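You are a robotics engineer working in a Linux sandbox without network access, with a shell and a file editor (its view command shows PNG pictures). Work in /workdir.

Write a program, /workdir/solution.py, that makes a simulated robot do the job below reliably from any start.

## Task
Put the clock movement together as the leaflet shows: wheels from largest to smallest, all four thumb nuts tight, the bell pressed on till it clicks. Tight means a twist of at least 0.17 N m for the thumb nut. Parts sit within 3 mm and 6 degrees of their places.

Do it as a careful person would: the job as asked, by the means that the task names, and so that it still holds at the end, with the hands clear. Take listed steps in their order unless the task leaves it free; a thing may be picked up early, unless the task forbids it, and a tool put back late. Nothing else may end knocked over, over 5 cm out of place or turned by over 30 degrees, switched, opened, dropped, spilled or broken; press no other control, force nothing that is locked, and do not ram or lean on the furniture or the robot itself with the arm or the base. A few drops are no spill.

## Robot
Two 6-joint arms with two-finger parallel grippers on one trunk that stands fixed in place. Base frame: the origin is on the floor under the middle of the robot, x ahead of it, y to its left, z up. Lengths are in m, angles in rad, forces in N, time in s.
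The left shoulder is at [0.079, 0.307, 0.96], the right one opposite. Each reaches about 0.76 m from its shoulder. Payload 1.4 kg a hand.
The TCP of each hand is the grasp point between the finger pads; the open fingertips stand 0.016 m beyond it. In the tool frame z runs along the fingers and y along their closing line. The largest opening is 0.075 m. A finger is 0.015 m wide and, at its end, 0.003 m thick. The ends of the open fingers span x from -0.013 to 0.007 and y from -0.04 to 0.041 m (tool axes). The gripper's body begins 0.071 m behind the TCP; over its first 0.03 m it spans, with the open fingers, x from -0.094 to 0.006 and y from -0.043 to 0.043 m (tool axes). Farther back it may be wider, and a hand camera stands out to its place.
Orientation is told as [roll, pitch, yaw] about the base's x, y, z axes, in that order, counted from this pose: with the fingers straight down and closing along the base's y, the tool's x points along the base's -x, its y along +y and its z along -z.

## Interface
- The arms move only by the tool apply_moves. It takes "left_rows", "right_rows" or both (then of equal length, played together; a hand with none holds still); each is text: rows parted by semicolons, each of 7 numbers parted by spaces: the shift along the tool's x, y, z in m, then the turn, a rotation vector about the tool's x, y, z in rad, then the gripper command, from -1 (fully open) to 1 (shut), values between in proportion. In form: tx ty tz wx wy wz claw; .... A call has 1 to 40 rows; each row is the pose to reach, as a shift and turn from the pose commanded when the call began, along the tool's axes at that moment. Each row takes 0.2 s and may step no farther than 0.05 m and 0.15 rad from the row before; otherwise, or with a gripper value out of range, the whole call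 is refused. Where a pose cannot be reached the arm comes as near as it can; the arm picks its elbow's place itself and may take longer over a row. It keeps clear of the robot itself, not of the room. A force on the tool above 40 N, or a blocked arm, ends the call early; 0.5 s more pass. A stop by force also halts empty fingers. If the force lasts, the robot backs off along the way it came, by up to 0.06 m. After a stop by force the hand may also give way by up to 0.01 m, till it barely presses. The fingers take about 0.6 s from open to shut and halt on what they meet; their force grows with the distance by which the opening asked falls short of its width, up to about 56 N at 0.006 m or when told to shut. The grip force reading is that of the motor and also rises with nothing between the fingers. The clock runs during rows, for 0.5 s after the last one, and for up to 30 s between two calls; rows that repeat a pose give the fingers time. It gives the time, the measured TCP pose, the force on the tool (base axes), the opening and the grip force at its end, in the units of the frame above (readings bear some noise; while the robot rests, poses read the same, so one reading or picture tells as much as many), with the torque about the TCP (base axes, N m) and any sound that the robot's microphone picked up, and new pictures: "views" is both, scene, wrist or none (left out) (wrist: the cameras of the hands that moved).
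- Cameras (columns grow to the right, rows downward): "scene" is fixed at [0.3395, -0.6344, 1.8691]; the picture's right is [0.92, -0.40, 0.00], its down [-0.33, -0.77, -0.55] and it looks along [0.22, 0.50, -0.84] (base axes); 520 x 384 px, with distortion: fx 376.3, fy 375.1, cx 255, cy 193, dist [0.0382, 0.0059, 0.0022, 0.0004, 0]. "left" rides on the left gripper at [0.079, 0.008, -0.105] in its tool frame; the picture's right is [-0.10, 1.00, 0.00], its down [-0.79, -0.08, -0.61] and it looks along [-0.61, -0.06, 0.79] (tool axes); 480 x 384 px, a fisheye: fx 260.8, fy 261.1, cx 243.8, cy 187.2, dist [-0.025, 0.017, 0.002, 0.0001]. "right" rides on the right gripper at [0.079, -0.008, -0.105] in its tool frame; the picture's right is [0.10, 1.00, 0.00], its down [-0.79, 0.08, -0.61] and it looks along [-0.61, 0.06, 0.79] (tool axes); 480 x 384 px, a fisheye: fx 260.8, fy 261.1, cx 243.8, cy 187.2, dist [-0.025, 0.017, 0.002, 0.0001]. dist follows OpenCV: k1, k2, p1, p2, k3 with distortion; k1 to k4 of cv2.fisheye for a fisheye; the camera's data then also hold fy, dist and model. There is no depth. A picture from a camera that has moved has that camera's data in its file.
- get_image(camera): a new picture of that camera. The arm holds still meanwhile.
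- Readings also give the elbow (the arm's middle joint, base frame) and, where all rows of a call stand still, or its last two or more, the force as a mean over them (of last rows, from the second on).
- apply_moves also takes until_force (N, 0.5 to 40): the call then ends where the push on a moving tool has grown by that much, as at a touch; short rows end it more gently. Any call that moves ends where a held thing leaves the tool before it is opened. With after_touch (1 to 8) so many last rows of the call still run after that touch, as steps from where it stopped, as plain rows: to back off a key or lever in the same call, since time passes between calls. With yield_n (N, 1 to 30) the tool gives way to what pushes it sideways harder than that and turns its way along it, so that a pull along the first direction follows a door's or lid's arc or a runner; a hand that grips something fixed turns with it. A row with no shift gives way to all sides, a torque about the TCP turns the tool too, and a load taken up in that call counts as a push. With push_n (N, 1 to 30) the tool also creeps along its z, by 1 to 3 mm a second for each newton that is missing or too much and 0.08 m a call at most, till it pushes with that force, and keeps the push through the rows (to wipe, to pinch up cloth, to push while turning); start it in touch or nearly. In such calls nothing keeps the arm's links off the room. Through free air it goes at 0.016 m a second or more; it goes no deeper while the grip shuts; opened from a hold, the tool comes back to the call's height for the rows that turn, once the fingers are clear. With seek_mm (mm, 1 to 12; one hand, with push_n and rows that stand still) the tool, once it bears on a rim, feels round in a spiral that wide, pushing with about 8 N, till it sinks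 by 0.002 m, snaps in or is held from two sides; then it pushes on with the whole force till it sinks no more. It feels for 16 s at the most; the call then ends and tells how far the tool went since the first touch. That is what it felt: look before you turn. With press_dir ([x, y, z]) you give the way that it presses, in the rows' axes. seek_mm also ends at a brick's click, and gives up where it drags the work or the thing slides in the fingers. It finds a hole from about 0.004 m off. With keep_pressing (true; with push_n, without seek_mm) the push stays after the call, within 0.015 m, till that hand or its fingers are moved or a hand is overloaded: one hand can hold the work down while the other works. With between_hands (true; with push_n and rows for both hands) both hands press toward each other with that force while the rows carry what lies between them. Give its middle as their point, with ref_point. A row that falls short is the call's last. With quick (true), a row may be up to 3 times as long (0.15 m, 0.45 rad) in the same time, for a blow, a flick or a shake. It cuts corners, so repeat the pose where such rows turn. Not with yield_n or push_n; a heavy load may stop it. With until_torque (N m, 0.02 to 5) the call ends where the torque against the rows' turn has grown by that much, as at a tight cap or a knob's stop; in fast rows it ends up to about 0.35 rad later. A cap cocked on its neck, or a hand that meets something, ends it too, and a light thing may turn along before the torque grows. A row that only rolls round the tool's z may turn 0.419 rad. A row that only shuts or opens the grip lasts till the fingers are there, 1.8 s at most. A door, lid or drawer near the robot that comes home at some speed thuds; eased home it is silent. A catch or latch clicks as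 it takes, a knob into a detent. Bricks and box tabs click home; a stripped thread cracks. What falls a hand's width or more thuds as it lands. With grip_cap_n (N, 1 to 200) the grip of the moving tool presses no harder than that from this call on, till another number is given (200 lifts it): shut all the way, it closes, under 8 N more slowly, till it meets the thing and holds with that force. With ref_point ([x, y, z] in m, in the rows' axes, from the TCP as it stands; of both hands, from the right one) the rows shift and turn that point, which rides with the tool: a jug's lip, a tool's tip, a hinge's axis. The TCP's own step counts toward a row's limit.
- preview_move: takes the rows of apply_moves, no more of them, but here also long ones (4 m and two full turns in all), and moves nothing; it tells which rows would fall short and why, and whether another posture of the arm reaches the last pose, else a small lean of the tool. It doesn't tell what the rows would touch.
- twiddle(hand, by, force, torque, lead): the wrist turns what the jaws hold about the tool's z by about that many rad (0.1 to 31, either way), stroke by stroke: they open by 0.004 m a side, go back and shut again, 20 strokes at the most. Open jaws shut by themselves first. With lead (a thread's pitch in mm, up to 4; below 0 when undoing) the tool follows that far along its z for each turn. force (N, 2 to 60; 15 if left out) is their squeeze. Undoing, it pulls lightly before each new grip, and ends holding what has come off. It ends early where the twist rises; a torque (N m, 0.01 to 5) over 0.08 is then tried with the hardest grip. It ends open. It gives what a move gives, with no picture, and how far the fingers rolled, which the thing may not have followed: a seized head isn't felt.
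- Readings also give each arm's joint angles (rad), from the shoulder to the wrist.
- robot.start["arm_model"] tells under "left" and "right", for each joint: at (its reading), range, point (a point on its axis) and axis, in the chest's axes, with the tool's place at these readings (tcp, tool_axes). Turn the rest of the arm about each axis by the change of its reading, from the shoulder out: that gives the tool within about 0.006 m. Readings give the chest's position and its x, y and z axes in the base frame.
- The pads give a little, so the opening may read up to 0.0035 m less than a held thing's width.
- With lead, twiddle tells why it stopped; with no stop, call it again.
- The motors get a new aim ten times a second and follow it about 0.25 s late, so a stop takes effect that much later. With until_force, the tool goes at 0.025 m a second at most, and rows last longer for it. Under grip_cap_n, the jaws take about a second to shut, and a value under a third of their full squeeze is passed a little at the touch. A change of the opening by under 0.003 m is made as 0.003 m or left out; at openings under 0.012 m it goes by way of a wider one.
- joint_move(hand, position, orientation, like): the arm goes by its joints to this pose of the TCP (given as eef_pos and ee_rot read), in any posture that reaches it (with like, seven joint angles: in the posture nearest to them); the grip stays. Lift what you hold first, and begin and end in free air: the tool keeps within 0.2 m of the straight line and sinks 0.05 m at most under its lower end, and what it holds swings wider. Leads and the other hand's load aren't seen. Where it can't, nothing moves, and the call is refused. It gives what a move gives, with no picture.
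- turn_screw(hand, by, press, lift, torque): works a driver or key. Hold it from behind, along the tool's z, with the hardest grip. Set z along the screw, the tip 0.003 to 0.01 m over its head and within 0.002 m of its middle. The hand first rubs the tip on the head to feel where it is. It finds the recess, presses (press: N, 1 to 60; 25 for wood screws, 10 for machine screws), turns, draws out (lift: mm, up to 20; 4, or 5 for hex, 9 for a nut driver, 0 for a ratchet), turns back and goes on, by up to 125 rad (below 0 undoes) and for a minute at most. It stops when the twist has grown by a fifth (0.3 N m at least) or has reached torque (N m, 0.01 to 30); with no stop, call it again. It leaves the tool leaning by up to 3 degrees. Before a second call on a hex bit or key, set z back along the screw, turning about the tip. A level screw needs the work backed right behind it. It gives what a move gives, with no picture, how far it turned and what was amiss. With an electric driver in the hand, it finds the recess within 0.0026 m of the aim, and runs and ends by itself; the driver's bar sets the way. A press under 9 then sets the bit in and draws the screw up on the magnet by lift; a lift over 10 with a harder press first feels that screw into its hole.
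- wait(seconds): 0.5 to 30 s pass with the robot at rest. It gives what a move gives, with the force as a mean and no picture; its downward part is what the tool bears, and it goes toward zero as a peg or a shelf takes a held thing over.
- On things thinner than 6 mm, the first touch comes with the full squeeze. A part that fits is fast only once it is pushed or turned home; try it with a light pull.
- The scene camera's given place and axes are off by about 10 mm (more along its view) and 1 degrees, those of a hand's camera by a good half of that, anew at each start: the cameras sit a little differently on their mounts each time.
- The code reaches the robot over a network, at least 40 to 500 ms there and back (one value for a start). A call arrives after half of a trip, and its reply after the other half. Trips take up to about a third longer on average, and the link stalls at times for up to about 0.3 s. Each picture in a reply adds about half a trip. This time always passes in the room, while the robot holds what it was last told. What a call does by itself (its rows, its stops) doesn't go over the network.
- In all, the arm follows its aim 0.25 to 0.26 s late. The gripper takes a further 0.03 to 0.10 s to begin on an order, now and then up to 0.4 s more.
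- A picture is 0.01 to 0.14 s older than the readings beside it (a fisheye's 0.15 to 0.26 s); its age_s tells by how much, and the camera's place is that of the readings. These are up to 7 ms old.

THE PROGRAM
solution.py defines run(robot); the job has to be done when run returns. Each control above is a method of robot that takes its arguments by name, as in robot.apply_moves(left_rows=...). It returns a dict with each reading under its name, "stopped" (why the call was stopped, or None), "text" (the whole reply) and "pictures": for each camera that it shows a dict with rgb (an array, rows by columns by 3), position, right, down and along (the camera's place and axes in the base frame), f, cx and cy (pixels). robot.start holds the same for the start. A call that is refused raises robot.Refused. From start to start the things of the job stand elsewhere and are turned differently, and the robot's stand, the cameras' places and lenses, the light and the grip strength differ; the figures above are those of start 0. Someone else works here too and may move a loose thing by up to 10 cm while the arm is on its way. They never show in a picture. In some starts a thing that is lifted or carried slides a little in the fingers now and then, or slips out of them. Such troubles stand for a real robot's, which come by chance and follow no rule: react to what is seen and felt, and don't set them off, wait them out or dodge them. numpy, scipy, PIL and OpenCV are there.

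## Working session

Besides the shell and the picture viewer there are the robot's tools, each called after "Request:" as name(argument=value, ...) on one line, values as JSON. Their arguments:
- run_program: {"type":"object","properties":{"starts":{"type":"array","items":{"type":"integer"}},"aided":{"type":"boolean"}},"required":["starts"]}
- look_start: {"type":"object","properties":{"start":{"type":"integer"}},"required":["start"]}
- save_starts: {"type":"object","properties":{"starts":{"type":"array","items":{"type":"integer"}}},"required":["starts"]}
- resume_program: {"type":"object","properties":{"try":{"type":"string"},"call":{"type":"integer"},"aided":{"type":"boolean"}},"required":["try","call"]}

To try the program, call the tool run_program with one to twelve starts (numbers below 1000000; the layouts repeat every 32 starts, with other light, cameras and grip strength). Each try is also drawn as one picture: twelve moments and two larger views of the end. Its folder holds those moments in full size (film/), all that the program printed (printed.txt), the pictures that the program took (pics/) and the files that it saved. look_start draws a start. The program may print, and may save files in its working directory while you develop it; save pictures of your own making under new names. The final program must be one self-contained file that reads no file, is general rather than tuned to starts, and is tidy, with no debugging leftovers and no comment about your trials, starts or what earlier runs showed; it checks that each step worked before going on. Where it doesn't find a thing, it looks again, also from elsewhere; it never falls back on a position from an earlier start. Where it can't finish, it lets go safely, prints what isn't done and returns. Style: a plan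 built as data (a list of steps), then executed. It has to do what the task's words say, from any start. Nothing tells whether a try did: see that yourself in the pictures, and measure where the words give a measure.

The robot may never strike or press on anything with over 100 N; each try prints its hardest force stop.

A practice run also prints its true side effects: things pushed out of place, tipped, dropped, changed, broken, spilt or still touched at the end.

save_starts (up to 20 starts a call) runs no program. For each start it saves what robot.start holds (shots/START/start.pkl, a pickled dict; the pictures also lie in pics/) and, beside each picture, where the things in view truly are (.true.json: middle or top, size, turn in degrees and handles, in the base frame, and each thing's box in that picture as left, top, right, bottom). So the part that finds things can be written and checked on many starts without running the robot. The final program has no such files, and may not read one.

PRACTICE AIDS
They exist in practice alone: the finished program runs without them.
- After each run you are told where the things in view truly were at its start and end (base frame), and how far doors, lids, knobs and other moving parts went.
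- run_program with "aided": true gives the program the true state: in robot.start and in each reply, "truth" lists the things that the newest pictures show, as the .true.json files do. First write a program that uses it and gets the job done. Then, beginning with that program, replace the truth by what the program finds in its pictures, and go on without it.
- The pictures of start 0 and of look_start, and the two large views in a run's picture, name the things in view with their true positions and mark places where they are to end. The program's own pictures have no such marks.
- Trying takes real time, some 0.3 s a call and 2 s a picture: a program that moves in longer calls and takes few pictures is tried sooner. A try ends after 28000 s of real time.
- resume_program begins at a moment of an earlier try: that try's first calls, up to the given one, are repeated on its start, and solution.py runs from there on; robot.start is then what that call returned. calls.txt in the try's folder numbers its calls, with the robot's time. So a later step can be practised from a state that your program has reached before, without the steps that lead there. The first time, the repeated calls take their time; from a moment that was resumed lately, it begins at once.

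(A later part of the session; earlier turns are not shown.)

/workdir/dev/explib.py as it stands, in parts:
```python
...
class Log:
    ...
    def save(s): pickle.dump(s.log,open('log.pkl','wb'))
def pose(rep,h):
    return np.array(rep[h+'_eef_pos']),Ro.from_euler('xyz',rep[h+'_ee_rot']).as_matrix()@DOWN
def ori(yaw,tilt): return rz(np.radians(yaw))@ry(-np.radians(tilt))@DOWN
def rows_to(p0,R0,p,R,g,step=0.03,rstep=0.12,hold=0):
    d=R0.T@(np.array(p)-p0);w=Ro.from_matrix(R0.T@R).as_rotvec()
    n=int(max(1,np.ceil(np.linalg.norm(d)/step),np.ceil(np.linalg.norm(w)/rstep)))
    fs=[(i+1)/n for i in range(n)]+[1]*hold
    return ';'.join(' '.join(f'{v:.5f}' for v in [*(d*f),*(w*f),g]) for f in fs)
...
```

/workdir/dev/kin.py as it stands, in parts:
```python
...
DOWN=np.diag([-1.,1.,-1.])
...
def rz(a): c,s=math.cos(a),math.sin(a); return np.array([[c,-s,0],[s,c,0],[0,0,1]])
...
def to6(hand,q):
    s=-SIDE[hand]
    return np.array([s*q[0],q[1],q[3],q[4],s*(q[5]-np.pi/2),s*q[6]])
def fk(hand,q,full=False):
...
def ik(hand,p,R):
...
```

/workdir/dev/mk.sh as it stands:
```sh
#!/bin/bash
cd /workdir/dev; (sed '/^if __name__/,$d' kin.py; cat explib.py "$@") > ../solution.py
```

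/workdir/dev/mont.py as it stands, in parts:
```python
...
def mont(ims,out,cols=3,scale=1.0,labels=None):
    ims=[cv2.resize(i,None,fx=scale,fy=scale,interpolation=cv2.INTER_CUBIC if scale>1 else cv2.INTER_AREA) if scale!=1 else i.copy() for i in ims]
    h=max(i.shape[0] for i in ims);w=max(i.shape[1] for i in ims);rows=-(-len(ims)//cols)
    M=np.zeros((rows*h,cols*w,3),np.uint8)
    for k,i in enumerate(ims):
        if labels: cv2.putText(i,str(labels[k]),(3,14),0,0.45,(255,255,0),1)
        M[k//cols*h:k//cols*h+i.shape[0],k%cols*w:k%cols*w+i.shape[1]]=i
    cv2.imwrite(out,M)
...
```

View /workdir/tmp/m1.png

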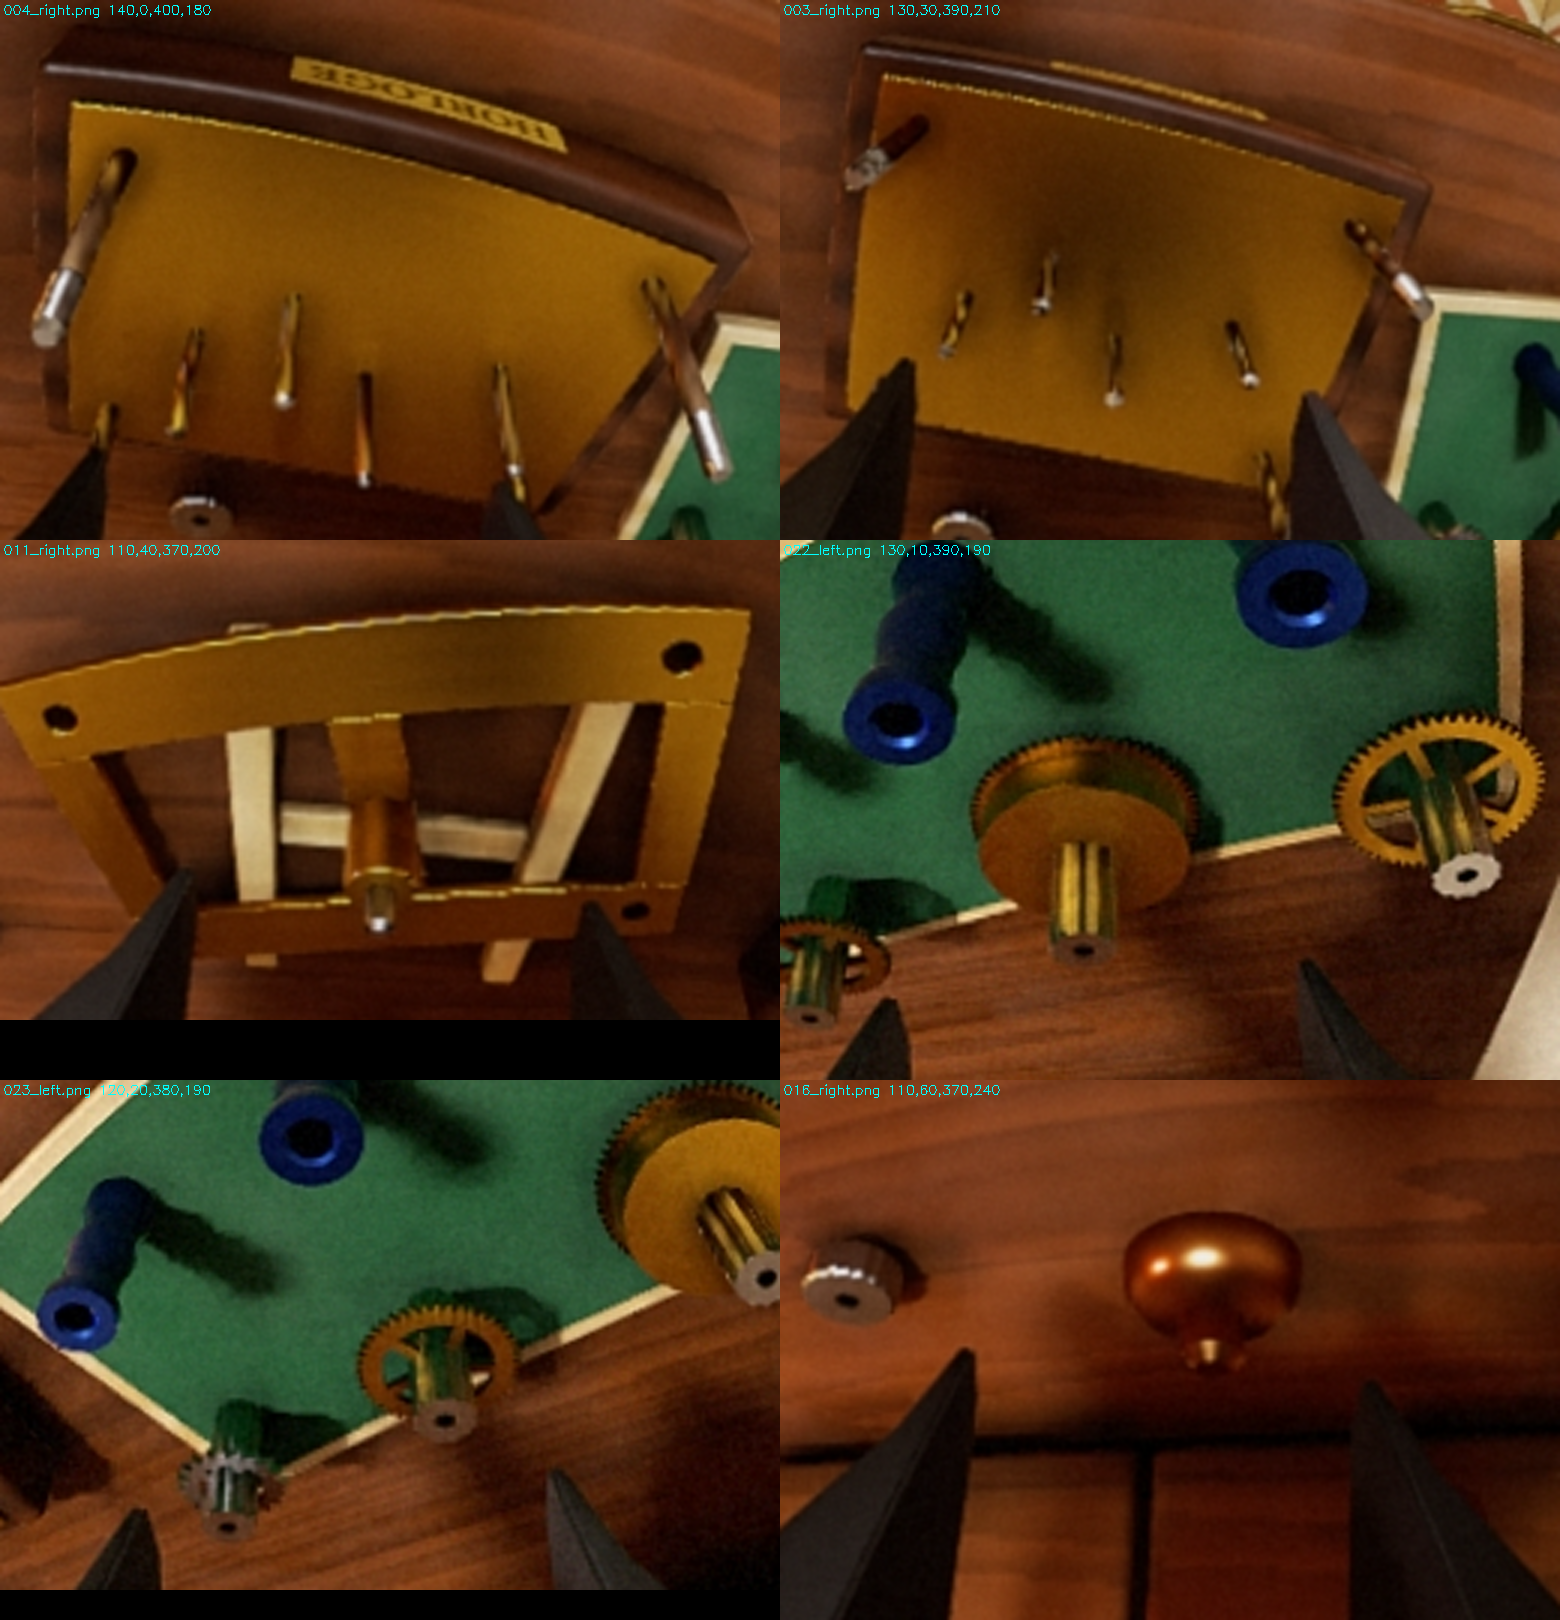

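View /workdir/tmp/a.png

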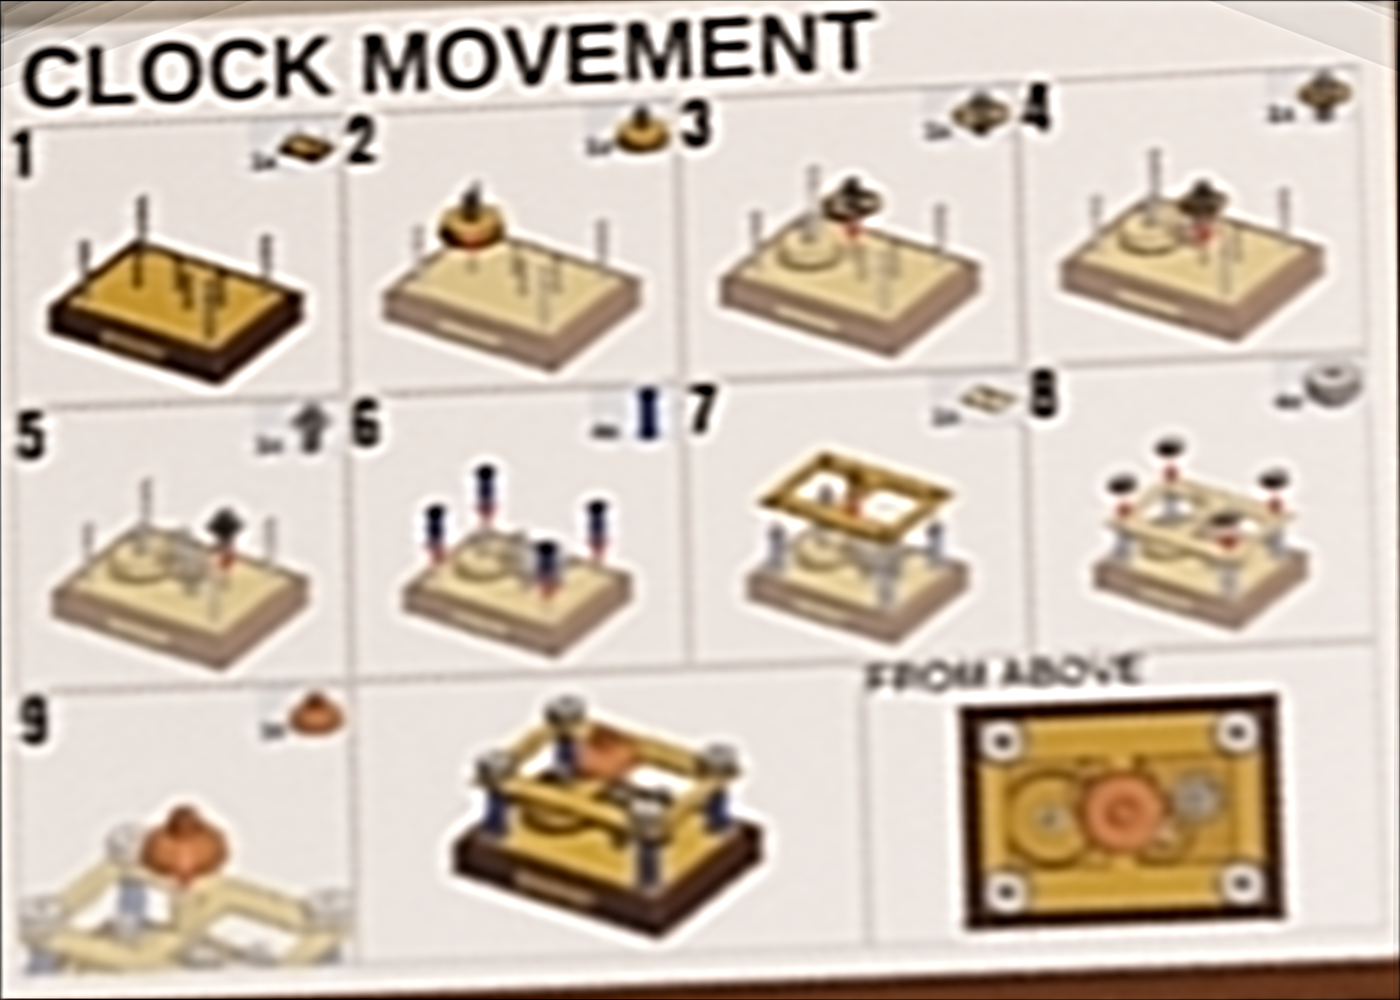

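```bash
cd /workdir/dev; cat > e2.py <<'E'
def run(robot):
    r=Log(robot)
    try:
      for h,sg in (('right',-1),('left',1)):
        p=np.array([0.48,0.2*sg,0.93]);R=ori(-10*sg,15)
        o=r.joint_move(hand=h,position=list(p),orientation=list(Ro.from_matrix(R@DOWN).as_euler('xyz')))
        print(o['text'])
        q=ik(h,p,R)[0]
        def to(q1,n=2,hold=1):
            nonlocal p,R,q
            p1,R1=fk(h,q1);r.tag=('q',h,np.array(q1))
            o=r.apply_moves(**{h+'_rows':rows_to(p,R,p1,R1,-1,hold=hold)},views='none');p,R,q=p1,R1,np.array(q1)
            qm=ik(h,*pose(o,h))[0]
            print(h,o['time'],'cmd',np.round((q-q0)*1000,1),'lag',np.round((q-qm)*1000,1),o[h+'_contact_force'],o[h+'_ft_torque'])
        q0=q.copy()
        to(q);r.wait(seconds=3);to(q)
        sgn=np.array([1,-1,1,1,1,1])
        for a in list(np.arange(1,11)*0.005)+list(0.05-np.arange(1,21)*0.005)+list(-0.05+np.arange(1,26)*0.002):
            to(q0+a*sgn)
        for a in [0.1,0.1,-0.1,-0.1,0,0]: to(q0+a*sgn)
    finally: r.save()
E
./mk.sh e2.py
```

```text
(no output)
```

Request:
run_program(starts=[0])

```text
start 0: the program ran to its end; ended at 142 s after 130 calls; force stops 0; side effects: none; picture: runs/005_start0/film.png
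truly, at the start (base frame, m): clock back plate middle [0.481, -0.107, 0.803], turned -97.0 degrees; spring barrel middle [0.542, 0.166, 0.788], turned -82.0 degrees; large wheel middle [0.532, 0.242, 0.788], turned -82.0 degrees; middle wheel middle [0.552, 0.094, 0.788], turned -82.0 degrees; small wheel middle [0.56, 0.031, 0.788], turned -82.0 degrees; blued pillar middle [0.467, 0.214, 0.789], turned -82.0 degrees; blued pillar middle [0.475, 0.158, 0.789], turned -82.0 degrees; blued pillar middle [0.482, 0.103, 0.789], turned -82.0 degrees; blued pillar middle [0.489, 0.047, 0.789], turned -82.0 degrees; clock front plate middle [0.473, -0.311, 0.786], turned -77.0 degrees; thumb nut middle [0.669, -0.17, 0.767], turned 143.0 degrees; thumb nut middle [0.535, -0.441, 0.767], turned 88.0 degrees; thumb nut middle [0.643, -0.503, 0.767], turned 34.0 degrees; thumb nut middle [0.591, -0.149, 0.767], turned 58.0 degrees; copper bell middle [0.665, -0.417, 0.774], turned -54.0 degrees; plate rest middle [0.488, -0.305, 0.765], turned -90.0 degrees
truly, at the end (base frame, m): clock back plate middle [0.481, -0.107, 0.803], turned -97.0 degrees; spring barrel middle [0.542, 0.166, 0.788], turned -82.0 degrees; large wheel middle [0.532, 0.242, 0.788], turned -82.0 degrees; middle wheel middle [0.552, 0.094, 0.788], turned -82.0 degrees; small wheel middle [0.56, 0.031, 0.788], turned -82.0 degrees; blued pillar middle [0.467, 0.214, 0.789], turned -82.0 degrees; blued pillar middle [0.475, 0.158, 0.789], turned -82.0 degrees; blued pillar middle [0.482, 0.103, 0.789], turned -82.0 degrees; blued pillar middle [0.489, 0.047, 0.789], turned -82.0 degrees; clock front plate middle [0.473, -0.311, 0.786], turned -77.0 degrees; thumb nut middle [0.669, -0.17, 0.767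], turned 143.0 degrees; thumb nut middle [0.535, -0.441, 0.767], turned 88.0 degrees; thumb nut middle [0.643, -0.503, 0.767], turned 34.0 degrees; thumb nut middle [0.591, -0.149, 0.767], turned 58.0 degrees; copper bell middle [0.665, -0.417, 0.774], turned -54.0 degrees; green baize board middle [0.516, 0.134, 0.772], turned -82.0 degrees
9  8.1] [-0.1, -0.9, -0.4] [0.03, -0.03, 0.03]
left 121.4 cmd [-26.  26. -26. -26. -26. -26.] lag [  8.2 -11.9   3.    3.    9.8   9.9] [1.7, -1.2, 0.6] [-0.02, 0.01, 0.01]
left 122.4 cmd [-24.  24. -24. -24. -24. -24.] lag [  9.4 -11.6  -0.8   6.6  11.4  11.2] [3.0, -1.2, 1.9] [0.03, 0.0, 0.02]
left 123.5 cmd [-22.  22. -22. -22. -22. -22.] lag [  7.2 -14.1  -2.1   5.1   7.2   4.6] [-1.3, -0.5, -0.3] [-0.02, -0.02, -0.03]
left 124.5 cmd [-20.  20. -20. -20. -20. -20.] lag [  8.7 -12.7  -3.2   9.    7.2   6. ] [2.0, -0.3, 0.2] [-0.02, -0.01, 0.01]
left 125.5 cmd [-18.  18. -18. -18. -18. -18.] lag [  5.1 -12.6  -1.3   8.6   2.    7.4] [2.0, -0.2, -1.0] [0.0, -0.02, 0.03]
left 126.5 cmd [-16.  16. -16. -16. -16. -16.] lag [ 4.9 -7.9 -5.3 12.   3.6  7.3] [4.3, -2.5, 0.5] [0.02, -0.01, 0.02]
left 127.6 cmd [-14.  14. -14. -14. -14. -14.] lag [ 6.4 -7.1 -8.  13.7  7.3  8.8] [2.4, -0.9, 0.9] [0.0, -0.02, 0.02]
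left 128.6 cmd [-12.  12. -12. -12. -12. -12.] lag [ 5.  -8.  -8.2  5.4  2.4  3.9] [-0.7, -0.6, -0.9] [-0.01, -0.06, -0.01]
left 129.6 cmd [-10.  10. -10. -10. -10. -10.] lag [  7.1 -12.   -2.8   1.9   5.1   6.1] [-0.2, -0.1, -1.1] [0.0, -0.04, 0.01]
left 130.7 cmd [-8.  8. -8. -8. -8. -8.] lag [  5.7 -11.9  -3.9   6.8   7.9   6.7] [2.0, -0.4, 0.2] [-0.03, -0.01, -0.01]
left 131.7 cmd [-6.  6. -6. -6. -6. -6.] lag [  5.6 -11.7   0.2   6.7   9.8   7.6] [2.7, -1.3, 0.2] [0.06, 0.02, 0.02]
left 132.7 cmd [-4.  4. -4. -4. -4. -4.] lag [  4.8 -11.8   1.8  -1.5   6.4   3.2] [0.4, -1.8, -0.8] [0.03, -0.02, 0.04]
left 133.8 cmd [-2.  2. -2. -2. -2. -2.] lag [  5.  -11.7  -0.1   4.4   7.6   1.5] [1.0, -0.5, -0.7] [0.01, -0.05, 0.03]
left 134.8 cmd [0. 0. 0. 0. 0. 0.] lag [  3.7 -15.    4.5   3.5   3.2   2.3] [2.1, -0.9, 0.6] [0.02, -0.02, 0.0]
left 136.1 cmd [ 100. -100.  100.  100.  100.  100.] lag [ 2.4 -6.3  4.2  4.8  6.1  3.4] [0.9, -0.6, 0.6] [0.04, -0.03, 0.0]
left 137.1 cmd [ 100. -100.  100.  100.  100.  100.] lag [ 2.4 -6.3  4.6  4.5  6.1  3.4] [1.9, -0.7, 0.8] [-0.01, -0.04, 0.04]
left 138.7 cmd [-100.  100. -100. -100. -100. -100.] lag [-2.3 10.2 -8.5 -7.5 -5.6 -2. ] [-2.7, 0.8, 0.0] [0.01, -0.01, -0.02]
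left 139.8 cmd [-100.  100. -100. -100. -100. -100.] lag [-2.1 10.  -7.8 -8.1 -5.6 -1.8] [-2.4, 1.9, -1.5] [0.01, 0.04, -0.02]
left 141.0 cmd [0. 0. 0. 0. 0. 0.] lag [ -1.2 -14.7   2.8   9.4  11.5   2.3] [3.8, -0.2, 0.1] [-0.01, 0.01, 0.01]
left 142.0 cmd [0. 0. 0. 0. 0. 0.] lag [ -1.2 -14.7   2.5   9.7  11.5   2.3] [1.2, -2.1, 0.8] [0.03, -0.04, 0.03]
```

```bash
cd /workdir; grep -A0 -E '^right [0-9]' runs/005_start0/printed.txt | cut -c1-150 | awk '{print}' | sed -E 's/ +/ /g' ; head -24 runs/005_start0/printed.txt | tail -14
```

```text
right 2.2 cmd [0. 0. 0. 0. 0. 0.] lag [ 6.8 6.6 -9. 1.3 9.8 -8.5] [-1.7, -0.2, -0.8] [-0.01, -0.01, 0.0]
right 6.8 cmd [0. 0. 0. 0. 0. 0.] lag [ 6.2 5.5 -6.5 -0.1 10.2 -7.1] [-2.6, 0.1, -0.4] [0.02, -0.02, -0.03]
right 7.9 cmd [ 5. -5. 5. 5. 5. 5.] lag [ 3.4 2.9 -4.4 6.8 4.9 -2.9] [-1.5, -0.9, -0.8] [0.03, 0.01, 0.0]
right 9.0 cmd [ 10. -10. 10. 10. 10. 10.] lag [ 4.3 -4.6 3.4 9.3 7.2 -0.9] [2.6, 0.0, 0.5] [0.03, -0.01, 0.0]
right 10.1 cmd [ 15. -15. 15. 15. 15. 15.] lag [ 3.3 -8. 6.2 4.4 5.9 3.9] [0.6, -0.1, 0.3] [0.04, -0.03, 0.05]
right 11.1 cmd [ 20. -20. 20. 20. 20. 20.] lag [ 3.7 -12.7 11. 5.3 11.3 9.2] [1.9, -0.4, 0.2] [0.03, -0.02, 0.03]
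right 12.1 cmd [ 25. -25. 25. 25. 25. 25.] lag [ 4.9 -17.1 11.7 1.2 8.3 6.4] [2.5, 0.5, 0.9] [0.03, -0.01, 0.03]
right 13.2 cmd [ 30. -30. 30. 30. 30. 30.] lag [ 6.9 -17.3 5.4 5.8 13.6 10.3] [1.5, -0.3, -0.1] [0.05, 0.0, 0.04]
right 14.2 cmd [ 35. -35. 35. 35. 35. 35.] lag [ 7.5 -18.8 5.6 4.3 10.6 8. ] [0.8, -0.4, 0.2] [0.01, 0.0, 0.06]
right 15.2 cmd [ 40. -40. 40. 40. 40. 40.] lag [ 6.7 -21. 8.8 2.9 10.9 12.1] [1.3, 0.7, -1.0] [0.03, -0.03, 0.05]
right 16.3 cmd [ 45. -45. 45. 45. 45. 45.] lag [ 5.8 -20.7 10.8 2.7 9.4 9.2] [1.2, 0.5, 0.4] [0.03, 0.0, 0.06]
right 17.3 cmd [ 50. -50. 50. 50. 50. 50.] lag [ 5.8 -11.5 -1.4 6.5 13.8 9.3] [2.5, -0.1, 0.3] [-0.01, -0.04, 0.05]
right 18.3 cmd [ 45. -45. 45. 45. 45. 45.] lag [ 1.3 -6.7 -6.9 2.2 8.9 4.8] [-0.1, -0.3, -0.5] [0.06, 0.0, 0.02]
right 19.4 cmd [ 40. -40. 40. 40. 40. 40.] lag [ -2.9 -0.4 -12.8 2.8 4. -1.3] [0.5, 1.0, -0.1] [0.02, 0.0, 0.03]
right 20.4 cmd [ 35. -35. 35. 35. 35. 35.] lag [ -3.7 4.8 -14.3 -0.7 0.6 -5.9] [0.0, -0.6, 0.6] [-0.03, 0.02, -0.01]
right 21.4 cmd [ 30. -30. 30. 30. 30. 30.] lag [-6.6 7. 0.1 -6.1 -3.8 -9.5] [-2.0, 0.1, 0.3] [-0.02, 0.01, -0.01]
right 22.5 cmd [ 25. -25. 25. 25. 25. 25.] lag [-6. 10.4 -5.7 -7.1 -4.6 -5.2] [-0.5, -0.3, 0.3] [-0.03, 0.04, -0.01]
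right 23.5 cmd [ 20. -20. 20. 20. 20. 20.] lag [ -7.3 11.2 -7. -11.5 -8.7 -10.4] [-2.7, 0.1, -0.7] [-0.03, 0.03, -0.02]
right 24.5 cmd [ 15. -15. 15. 15. 15. 15.] lag [ -3.8 8.7 -0.1 -14. -4.8 -5. ] [-1.7, 0.0, -0.8] [-0.04, 0.01, -0.06]
right 25.6 cmd [ 10. -10. 10. 10. 10. 10.] lag [ -4.3 4. 2.3 -16.5 -8.7 -5.7] [-2.0, 0.4, -0.9] [0.01, 0.03, -0.05]
right 26.6 cmd [ 5. -5. 5. 5. 5. 5.] lag [ -6.8 6.8 0.4 -5. -11.2 -4. ] [-1.5, 0.4, -0.4] [-0.04, 0.05, -0.02]
right 27.6 cmd [0. 0. 0. 0. 0. 0.] lag [ -4.3 11.9 -6.3 -8.1 -11.4 -9.5] [-2.5, 0.5, -0.5] [0.0, 0.0, -0.03]
right 28.6 cmd [-5. 5. -5. -5. -5. -5.] lag [ -7.1 14.5 -12.6 -7.3 -14.9 -8.5] [-3.3, 0.7, -0.4] [-0.03, 0.02, -0.03]
right 29.7 cmd [-10. 10. -10. -10. -10. -10.] lag [ -5. 14.9 -14.3 -7.3 -8.5 -3.7] [-2.2, 0.6, -1.1] [-0.04, 0.03, -0.05]
right 30.7 cmd [-15. 15. -15. -15. -15. -15.] lag [ -2.8 14.3 -11.6 -3.1 -7. -8.4] [-1.2, -0.3, -0.5] [-0.03, -0.01, -0.03]
right 31.8 cmd [-20. 20. -20. -20. -20. -20.] lag [ -6.6 16. -10.3 -10. -10.9 -9.3] [-2.7, 0.2, -1.2] [0.0, 0.01, -0.03]
right 32.8 cmd [-25. 25. -25. -25. -25. -25.] lag [ -1.5 15.1 -10. -3. -4.3 -3.5] [-0.7, 0.3, -0.6] [-0.03, 0.0, 0.0]
right 33.8 cmd [-30. 30. -30. -30. -30. -30.] lag [ -4.8 12.3 -7.5 -7.8 -10.5 -5.9] [-2.5, -0.8, -0.3] [-0.03, -0.02, -0.02]
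right 34.9 cmd [-35. 35. -35. -35. -35. -35.] lag [-5.4 13.8 -8.7 -5.9 -6.5 -6.7] [-0.8, 0.4, 1.7] [-0.04, 0.03, -0.07]
right 35.9 cmd [-40. 40. -40. -40. -40. -40.] lag [ -5.1 9.9 -5.8 -12. -9.9 -6.6] [-2.3, 1.0, 0.0] [-0.01, 0.03, -0.01]
right 36.9 cmd [-45. 45. -45. -45. -45. -45.] lag [-4.6 7. 3.1 -9. -5.5 -6.3] [-0.2, 0.2, -0.6] [-0.01, 0.02, 0.0]
right 37.9 cmd [-50. 50. -50. -50. -50. -50.] lag [-6.9 10.9 -1.8 -9. -9.1 -9.6] [-3.4, 0.3, -0.3] [-0.01, -0.02, -0.04]
right 39.0 cmd [-48. 48. -48. -48. -48. -48.] lag [-5. 10.3 -1.3 -3.9 -7.2 -7.7] [0.7, 0.9, 0.3] [0.0, 0.02, -0.02]
right 40.0 cmd [-46. 46. -46. -46. -46. -46.] lag [-3.2 6.5 3.1 -4.5 -5.2 -5.9] [0.5, 0.3, 0.4] [-0.04, 0.0, -0.03]
right 41.0 cmd [-44. 44. -44. -44. -44. -44.] lag [-1.5 4.8 4.2 -1.9 -3. -3.2] [-0.8, 0.1, 0.2] [0.02, 0.0, 0.0]
right 42.0 cmd [-42. 42. -42. -42. -42. -42.] lag [ 0.3 3.1 5.7 0.3 -1.1 -1.5] [-0.5, -0.4, 0.9] [-0.01, 0.01, -0.01]
right 43.1 cmd [-40. 40. -40. -40. -40. -40.] lag [ 0.1 2. 5.6 2.5 -0.1 0.4] [-0.4, -0.3, -0.8] [0.05, -0.03, -0.01]
right 44.1 cmd [-38. 38. -38. -38. -38. -38.] lag [ 1.4 0.5 -1.2 3.7 2.4 3.6] [1.6, 1.1, 0.2] [0.01, -0.02, 0.04]
right 45.1 cmd [-36. 36. -36. -36. -36. -36.] lag [ 2.4 -1. -0.4 6.5 4.2 4.6] [1.4, 0.7, 1.0] [0.0, 0.0, 0.02]
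right 46.2 cmd [-34. 34. -34. -34. -34. -34.] lag [ 4.6 -3.8 -8.1 7. 6.4 6.8] [1.6, 0.4, 0.2] [0.01, 0.05, 0.02]
right 47.4 cmd [-32. 32. -32. -32. -32. -32.] lag [ 4. -5.3 -7.7 3.2 3.7 2.4] [1.8, 0.5, 0.8] [0.02, 0.02, 0.02]
right 48.4 cmd [-30. 30. -30. -30. -30. -30.] lag [ 6.3 -7.9 -4.9 0.9 9.4 6.6] [0.5, 0.0, -0.1] [-0.02, -0.01, 0.03]
right 49.4 cmd [-28. 28. -28. -28. -28. -28.] lag [ 7. -10.7 -0.3 1.2 11.1 7.3] [0.9, -0.2, -1.1] [0.01, 0.04, 0.03]
right 50.5 cmd [-26. 26. -26. -26. -26. -26.] lag [ 9. -12.3 1. 3.5 13. 9.3] [1.1, -0.2, 0.5] [-0.01, 0.01, 0.0]
right 51.5 cmd [-24. 24. -24. -24. -24. -24.] lag [ 4.3 -13.1 1.2 -1.9 3.9 2.9] [0.7, 0.2, -0.4] [0.05, 0.03, 0.0]
right 52.5 cmd [-22. 22. -22. -22. -22. -22.] lag [ 5.3 -16.8 6.4 -2.4 8.2 5.8] [0.4, -0.2, 0.3] [0.03, -0.02, 0.06]
right 53.6 cmd [-20. 20. -20. -20. -20. -20.] lag [ 7.1 -18.9 8.9 -0.8 10.1 7.6] [1.5, -0.5, 0.3] [0.03, -0.02, 0.03]
right 54.6 cmd [-18. 18. -18. -18. -18. -18.] lag [ 4.3 -15.4 7.3 3.2 9.7 5.1] [2.5, -0.4, -1.2] [0.03, 0.0, 0.01]
right 55.7 cmd [-16. 16. -16. -16. -16. -16.] lag [ 5.2 -13. 2.8 4.6 12.5 6. ] [3.2, -0.1, -0.5] [0.06, 0.02, 0.05]
right 56.7 cmd [-14. 14. -14. -14. -14. -14.] lag [ 4.6 -14.4 2.8 0.7 7.3 2.5] [-1.4, -0.9, -0.5] [0.01, -0.01, 0.02]
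right 57.8 cmd [-12. 12. -12. -12. -12. -12.] lag [ 6.1 -16.6 5.9 1.8 9.7 6. ] [0.4, -0.7, -1.4] [0.04, -0.01, -0.01]
right 58.8 cmd [-10. 10. -10. -10. -10. -10.] lag [ 6.2 -17.2 9.2 2.1 11.2 6.2] [3.1, -1.1, -0.2] [0.0, -0.01, 0.03]
right 59.8 cmd [-8. 8. -8. -8. -8. -8.] lag [ 4.5 -17.3 7.1 0.1 8.2 7.4] [1.4, -0.2, 0.0] [0.04, -0.03, 0.0]
right 60.9 cmd [-6. 6. -6. -6. -6. -6.] lag [ 6.2 -18.8 10.4 0.3 10.2 9.1] [2.6, 0.2, -0.2] [0.02, -0.01, 0.02]
right 61.9 cmd [-4. 4. -4. -4. -4. -4.] lag [ 6.9 -14.6 8.1 1.4 11.8 9.9] [3.1, 0.4, -0.2] [-0.01, -0.01, 0.01]
right 62.9 cmd [-2. 2. -2. -2. -2. -2.] lag [ 5.5 -16.3 9.4 0.5 7.5 6.6] [1.2, 0.0, 0.2] [0.03, 0.02, 0.05]
right 64.0 cmd [0. 0. 0. 0. 0. 0.] lag [ 6.2 -19.6 14. -0.8 9.3 7.3] [1.9, 0.5, 0.2] [0.05, 0.01, 0.03]
right 65.2 cmd [ 100. -100. 100. 100. 100. 100.] lag [ 2. -17.9 13.4 6.6 5.5 6.9] [2.7, 0.3, 0.7] [-0.02, 0.0, 0.05]
right 66.2 cmd [ 100. -100. 100. 100. 100. 100.] lag [ 1.7 -17.7 13. 6.7 5.4 6.6] [1.8, 1.4, -0.1] [0.03, 0.02, 0.03]
right 67.9 cmd [-100. 100. -100. -100. -100. -100.] lag [ -5.6 14.6 -5.4 -10.1 -5.7 -8.4] [-1.4, 0.3, -0.3] [-0.03, 0.02, -0.04]
right 68.9 cmd [-100. 100. -100. -100. -100. -100.] lag [ -5.4 14.2 -4.3 -10.8 -5.6 -8.2] [-2.0, -0.6, 0.4] [-0.01, -0.03, -0.02]
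right 70.1 cmd [0. 0. 0. 0. 0. 0.] lag [ 5. -3.7 -9.9 15.3 11.1 8.2] [3.1, 0.4, -0.4] [0.01, 0.0, 0.07]
right 71.2 cmd [0. 0. 0. 0. 0. 0.] lag [ 4.9 -3.3 -10.9 16. 11.1 8.1] [2.6, 0.6, -0.2] [0.05, 0.02, 0.05]
right_ee_rot: [0.012, -0.255, 0.159]
right_contact_force: [-3.3, -0.5, -1.8]
right_ft_torque: [0.02, -0.01, -0.02]
right_opening: 0.0749
right_grasp_force: 0.1
right_joint angles: [0.227, 0.553, 0.0, 1.307, 1.026, 1.576, 0.065]
right_elbow: [0.215, -0.2638, 1.1851]
chest position: [-0.0, 0.0001, 0.9599]
chest axes: [[1.0, 0.0001, 0.0], [-0.0001, 1.0, 0.0], [0.0, 0.0, 1.0]]
right 2.2 cmd [0. 0. 0. 0. 0. 0.] lag [ 6.8  6.6 -9.   1.3  9.8 -8.5] [-1.7, -0.2, -0.8] [-0.01, -0.01, 0.0]
right 6.8 cmd [0. 0. 0. 0. 0. 0.] lag [ 6.2  5.5 -6.5 -0.1 10.2 -7.1] [-2.6, 0.1, -0.4] [0.02, -0.02, -0.03]
right 7.9 cmd [ 5. -5.  5.  5.  5.  5.] lag [ 3.4  2.9 -4.4  6.8  4.9 -2.9] [-1.5, -0.9, -0.8] [0.03, 0.01, 0.0]
right 9.0 cmd [ 10. -10.  10.  10.  10.  10.] lag [ 4.3 -4.6  3.4  9.3  7.2 -0.9] [2.6, 0.0, 0.5] [0.03, -0.01, 0.0]
right 10.1 cmd [ 15. -15.  15.  15.  15.  15.] lag [ 3.3 -8.   6.2  4.4  5.9  3.9] [0.6, -0.1, 0.3] [0.04, -0.03, 0.05]
```

```bash
cd /workdir/dev; python3 -c "import matplotlib" ; cat > plot.py <<'E'
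import cv2,numpy as np
COL=[(0,0,220),(0,150,0),(220,0,0),(0,160,220),(200,0,200),(150,150,0),(80,80,80)]
def panel(series,title='',W=520,H=260,dots=True,lines=True):
    im=np.full((H,W,3),255,np.uint8)
    X=np.concatenate([np.asarray(s[0],float) for s in series]);Y=np.concatenate([np.asarray(s[1],float) for s in series])
    x0,x1,y0,y1=np.nanmin(X),np.nanmax(X),np.nanmin(Y),np.nanmax(Y);x1+=1e-9;y1+=1e-9
    f=lambda x,y:(int(45+(x-x0)/(x1-x0)*(W-55)),int(H-20-(y-y0)/(y1-y0)*(H-40)))
    for v in np.linspace(y0,y1,5): cv2.line(im,f(x0,v),f(x1,v),(225,225,225));cv2.putText(im,f'{v:.3g}',(1,f(x0,v)[1]+4),0,.35,(0,0,0))
    for v in np.linspace(x0,x1,5): cv2.line(im,f(v,y0),f(v,y1),(225,225,225));cv2.putText(im,f'{v:.3g}',(f(v,y0)[0]-15,H-5),0,.35,(0,0,0))
    for k,s in enumerate(series):
        P=[f(x,y) for x,y in zip(s[0],s[1]) if np.isfinite(y)]
        if lines: cv2.polylines(im,[np.int32(P)],False,COL[k%7],1,cv2.LINE_AA)
        if dots:
            for p in P: cv2.circle(im,p,2,COL[k%7],-1)
    cv2.putText(im,title,(50,13),0,.45,(0,0,0));return im
E
python3 - <<'E'
import pickle,numpy as np
from kin import *;from plot import *;from mont import mont
L=pickle.load(open('../runs/005_start0/log.pkl','rb'));ims=[]
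for h in ['right','left']:
    D=[(k['tag'][2],to6(h,o[h+'_joint angles'])) for n,k,o in L if n=='apply_moves' and k['tag'][1]==h][:-6]
    C=np.array([d[0] for d in D]);Q=np.array([d[1] for d in D])
    for j in range(6): ims.append(panel([((C[:,j]-C[0,j])*1e3,(Q[:,j]-C[0,j])*1e3)],f'{h} j{j}',400,260))
mont(ims,'../tmp/m.png',3)
E
```

```text
Traceback (most recent call last):
  File "<string>", line 1, in <module>
    import matplotlib
ModuleNotFoundError: No module named 'matplotlib'
```

View /workdir/tmp/m.png

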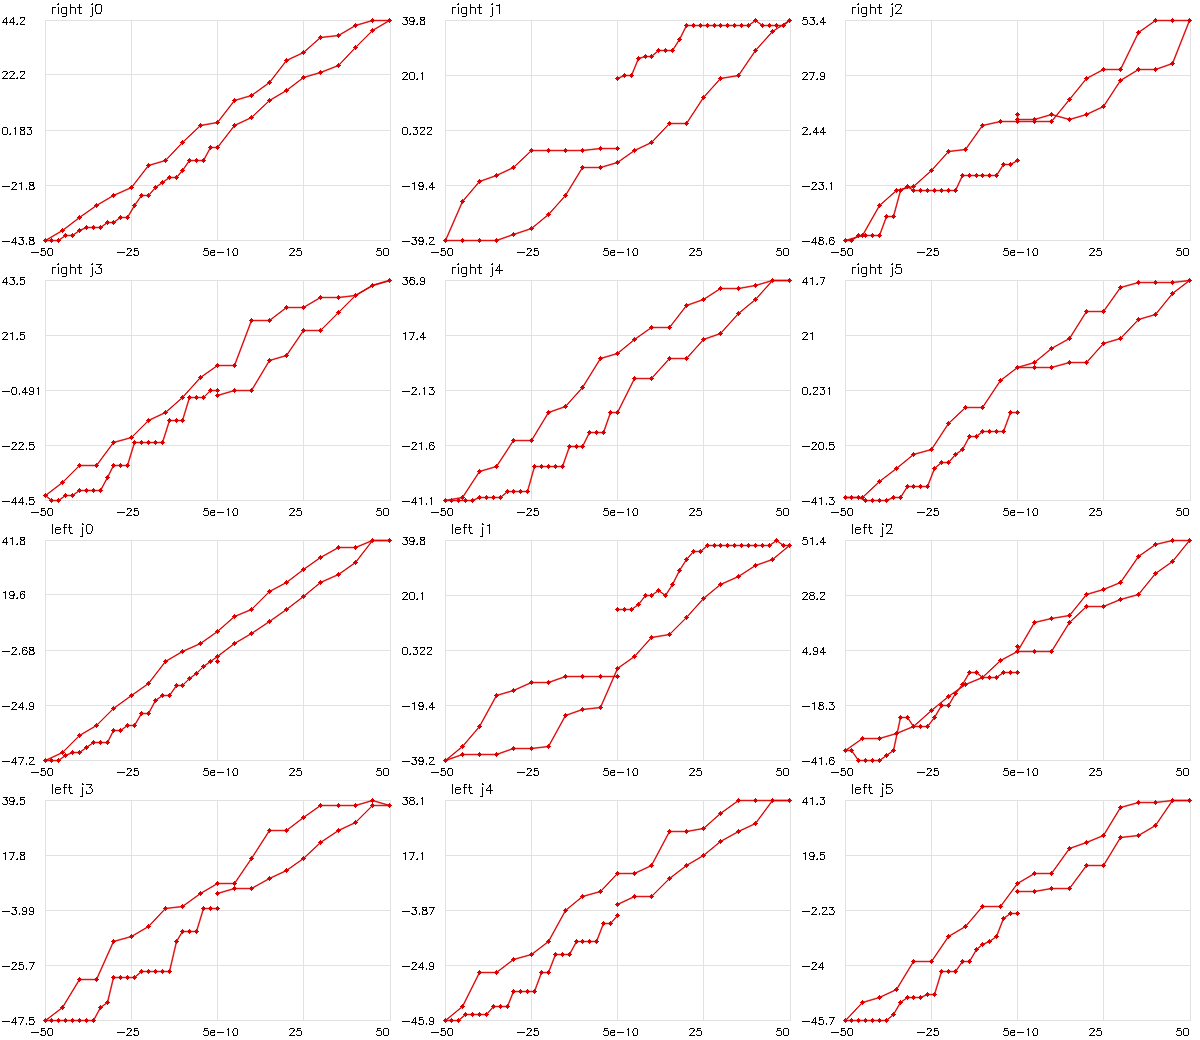

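```bash
cd /workdir/dev; cat > cam.py <<'E'
import numpy as np, cv2, json
from scipy.spatial.transform import Rotation as Ro
class Cam:
    def __init__(s,d,rgb=None):
        s.rgb=d['rgb'] if rgb is None else rgb
        s.p=np.array(d['position'],float);M=np.array([d['right'],d['down'],d['along']],float).T
        u,_,v=np.linalg.svd(M);s.R=u@v
        s.f=np.array([d['f'],d.get('fy',d['f'])]);s.c=np.array([d['cx'],d['cy']]);s.k=np.array(d['dist']);s.fish=d['model']=='fisheye'
    def pix(s,X):
        if s.fish:
            r=np.hypot(X[...,0],X[...,1])+1e-12;t=np.arctan2(r,X[...,2]);t2=t*t;k=s.k
            return X[...,:2]*(t*(1+t2*(k[0]+t2*(k[1]+t2*(k[2]+t2*k[3]))))/r)[...,None]*s.f+s.c
        x,y=X[...,0]/X[...,2],X[...,1]/X[...,2];r2=x*x+y*y;k=s.k;g=1+r2*(k[0]+r2*(k[1]+r2*k[4]))
        return np.stack([x*g+2*k[2]*x*y+k[3]*(r2+2*x*x),y*g+k[2]*(r2+2*y*y)+2*k[3]*x*y],-1)*s.f+s.c
    def proj(s,P): return s.pix((np.asarray(P)-s.p)@s.R)
    def ray(s,uv):
        m=(np.asarray(uv,float)-s.c)/s.f;r=np.hypot(m[...,0],m[...,1])+1e-12;t=r.copy();k=s.k
        for _ in range(8): t2=t*t;t=r/(1+t2*(k[0]+t2*(k[1]+t2*(k[2]+t2*k[3]))))
        return np.concatenate([m*(np.sin(t)/r)[...,None],np.cos(t)[...,None]],-1)
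def load(path):
    return Cam(json.load(open(path[:-4]+'.json')),cv2.imread(path)[...,::-1].copy())
E
cat > ba0.py <<'E'
from cam import *
from kin import rz
from scipy.optimize import least_squares
np.set_printoptions(precision=2,suppress=True,linewidth=150)
obs={'004':((140,0),0,{'c+-':(72,103),'c--':(715,265),'c++':(70,428),'b+-':(124,160),'b--':(652,287),'b++':(107,412),'t+-':(47,333),'t--':(720,468),'p3':(196,333),'p2':(291,298),'p1':(365,378),'p0':(501,371),'q3':(177,430),'q2':(285,402),'q1':(366,481),'q0':(515,470)}),
'003':((130,30),780,{'c+-':(884,77),'c--':(1404,203),'c++':(848,403),'b+-':(917,127),'b--':(1353,228),'b-+':(1263,458),'t+-':(855,180),'t--':(1424,308),'p3':(963,297),'p2':(1049,258),'p1':(1116,340),'p0':(1232,326),'q3':(945,352),'q2':(1041,307),'q1':(1114,399),'q0':(1250,381)})}
cams={k:load(f'../runs/004_start0/pics/{k}_right.png') for k in obs}
def pt(n,x):
    if n[0] in 'cbt':
        sx,sy=[1 if c=='+' else -1 for c in n[1:]]
        return {'c':[sx*x[0],sy*x[1],x[2]],'b':[sx*60,sy*x[3],x[2]],'t':[sx*60,sy*x[3],87]}[n[0]]
    i=int(n[1]);return [x[5+2*i],x[6+2*i],x[2] if n[0]=='p' else x[4]]
def res(x):
    r=[]
    for j,(k,(o,dx,P)) in enumerate(obs.items()):
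        c=cams[k];d=x[13+6*j:19+6*j]
        for n,uv in P.items():
            W=rz(np.radians(-97))@np.array(pt(n,x))/1000+[.481,-.107,.76]
            X=(W-c.p-d[:3]/1000)@(Ro.from_rotvec(np.radians(d[3:])).as_matrix()@c.R)
            r+=list(c.pix(X)-((np.array(uv)-[dx,0]+.5)/3-.5+o))
        r+=list(d[:3]/30)+list(d[3:]/10)
    return r
x=np.r_[75,53,28,39,64,-36,0,-5,5,10,-10,30,0,np.zeros(12)]
s=least_squares(res,x);print(s.x[:5],s.x[5:13].reshape(4,2),s.x[13:].reshape(2,6),np.std(s.fun))
E
python3 ba0.py
```

```text
[71.25 50.8  32.4  39.38 64.85] [[-36.15  -1.48]
 [ -4.65  11.41]
 [ 18.4   -9.19]
 [ 39.17   6.78]] [[-1.11 -6.87  5.71  0.29  2.8   0.91]
 [ 1.44 -2.19  8.58  0.49  1.94  0.17]] 0.4205960061148838
```

```bash
cd /workdir/dev; cat > e3.py <<'E'
def run(robot):
    r=Log(robot);rng=np.random.default_rng(0)
    try:
        h='right';sg=-1
        p=np.array([0.48,0.2*sg,0.93]);R=ori(-10*sg,15);P0,R0=p.copy(),R.copy()
        o=r.joint_move(hand=h,position=list(p),orientation=list(Ro.from_matrix(R@DOWN).as_euler('xyz')))
        def play(poses,label=None):
            nonlocal p,R
            rows=';'.join(' '.join(f'{v:.6f}' for v in [*(R.T@(a-p)),*Ro.from_matrix(R.T@B).as_rotvec(),-1]) for a,B in poses)
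            r.tag=(label,poses[-1])
            o=r.apply_moves(**{h+'_rows':rows},views='none');p,R=poses[-1]
            pm,Rm=pose(o,h)
            if label: print(label,o['time'],'err',np.round((pm-p)*1000,1),np.round(Ro.from_matrix(Rm@R.T).as_rotvec()*1000),'lag',np.round((ik(h,p,R)[0]-to6(h,o[h+'_joint angles']))*1000),o[h+'_contact_force'])
        for i in range(6):
            play([(P0+[-.02,.01,.02],R0)]*2);play([(P0,R0)]*2,'ret')
        for name,amp,n,rep in [('a',25,10,1),('b',40,14,1),('c',25,8,2),('d',15,10,1)]:
            for i in range(8):
                t=P0+rng.uniform(-.005,.005,3);q=ik(h,t,R0)[0]
                A=np.array([.5,1,-1,1,1,1])*amp/1000
                seq=[]
                for k in range(n): seq+=[fk(h,q+A*(1-k/n)*(-1)**k)]*rep
                play([(t,R0)]+seq+[(t,R0)],name)
        for i in range(3):
            play([(P0+[-.02,.01,.02],R0)]*2);play([(P0,R0)]*2,'ret')
    finally: r.save()
E
./mk.sh e3.py
```

```text
(no output)
```

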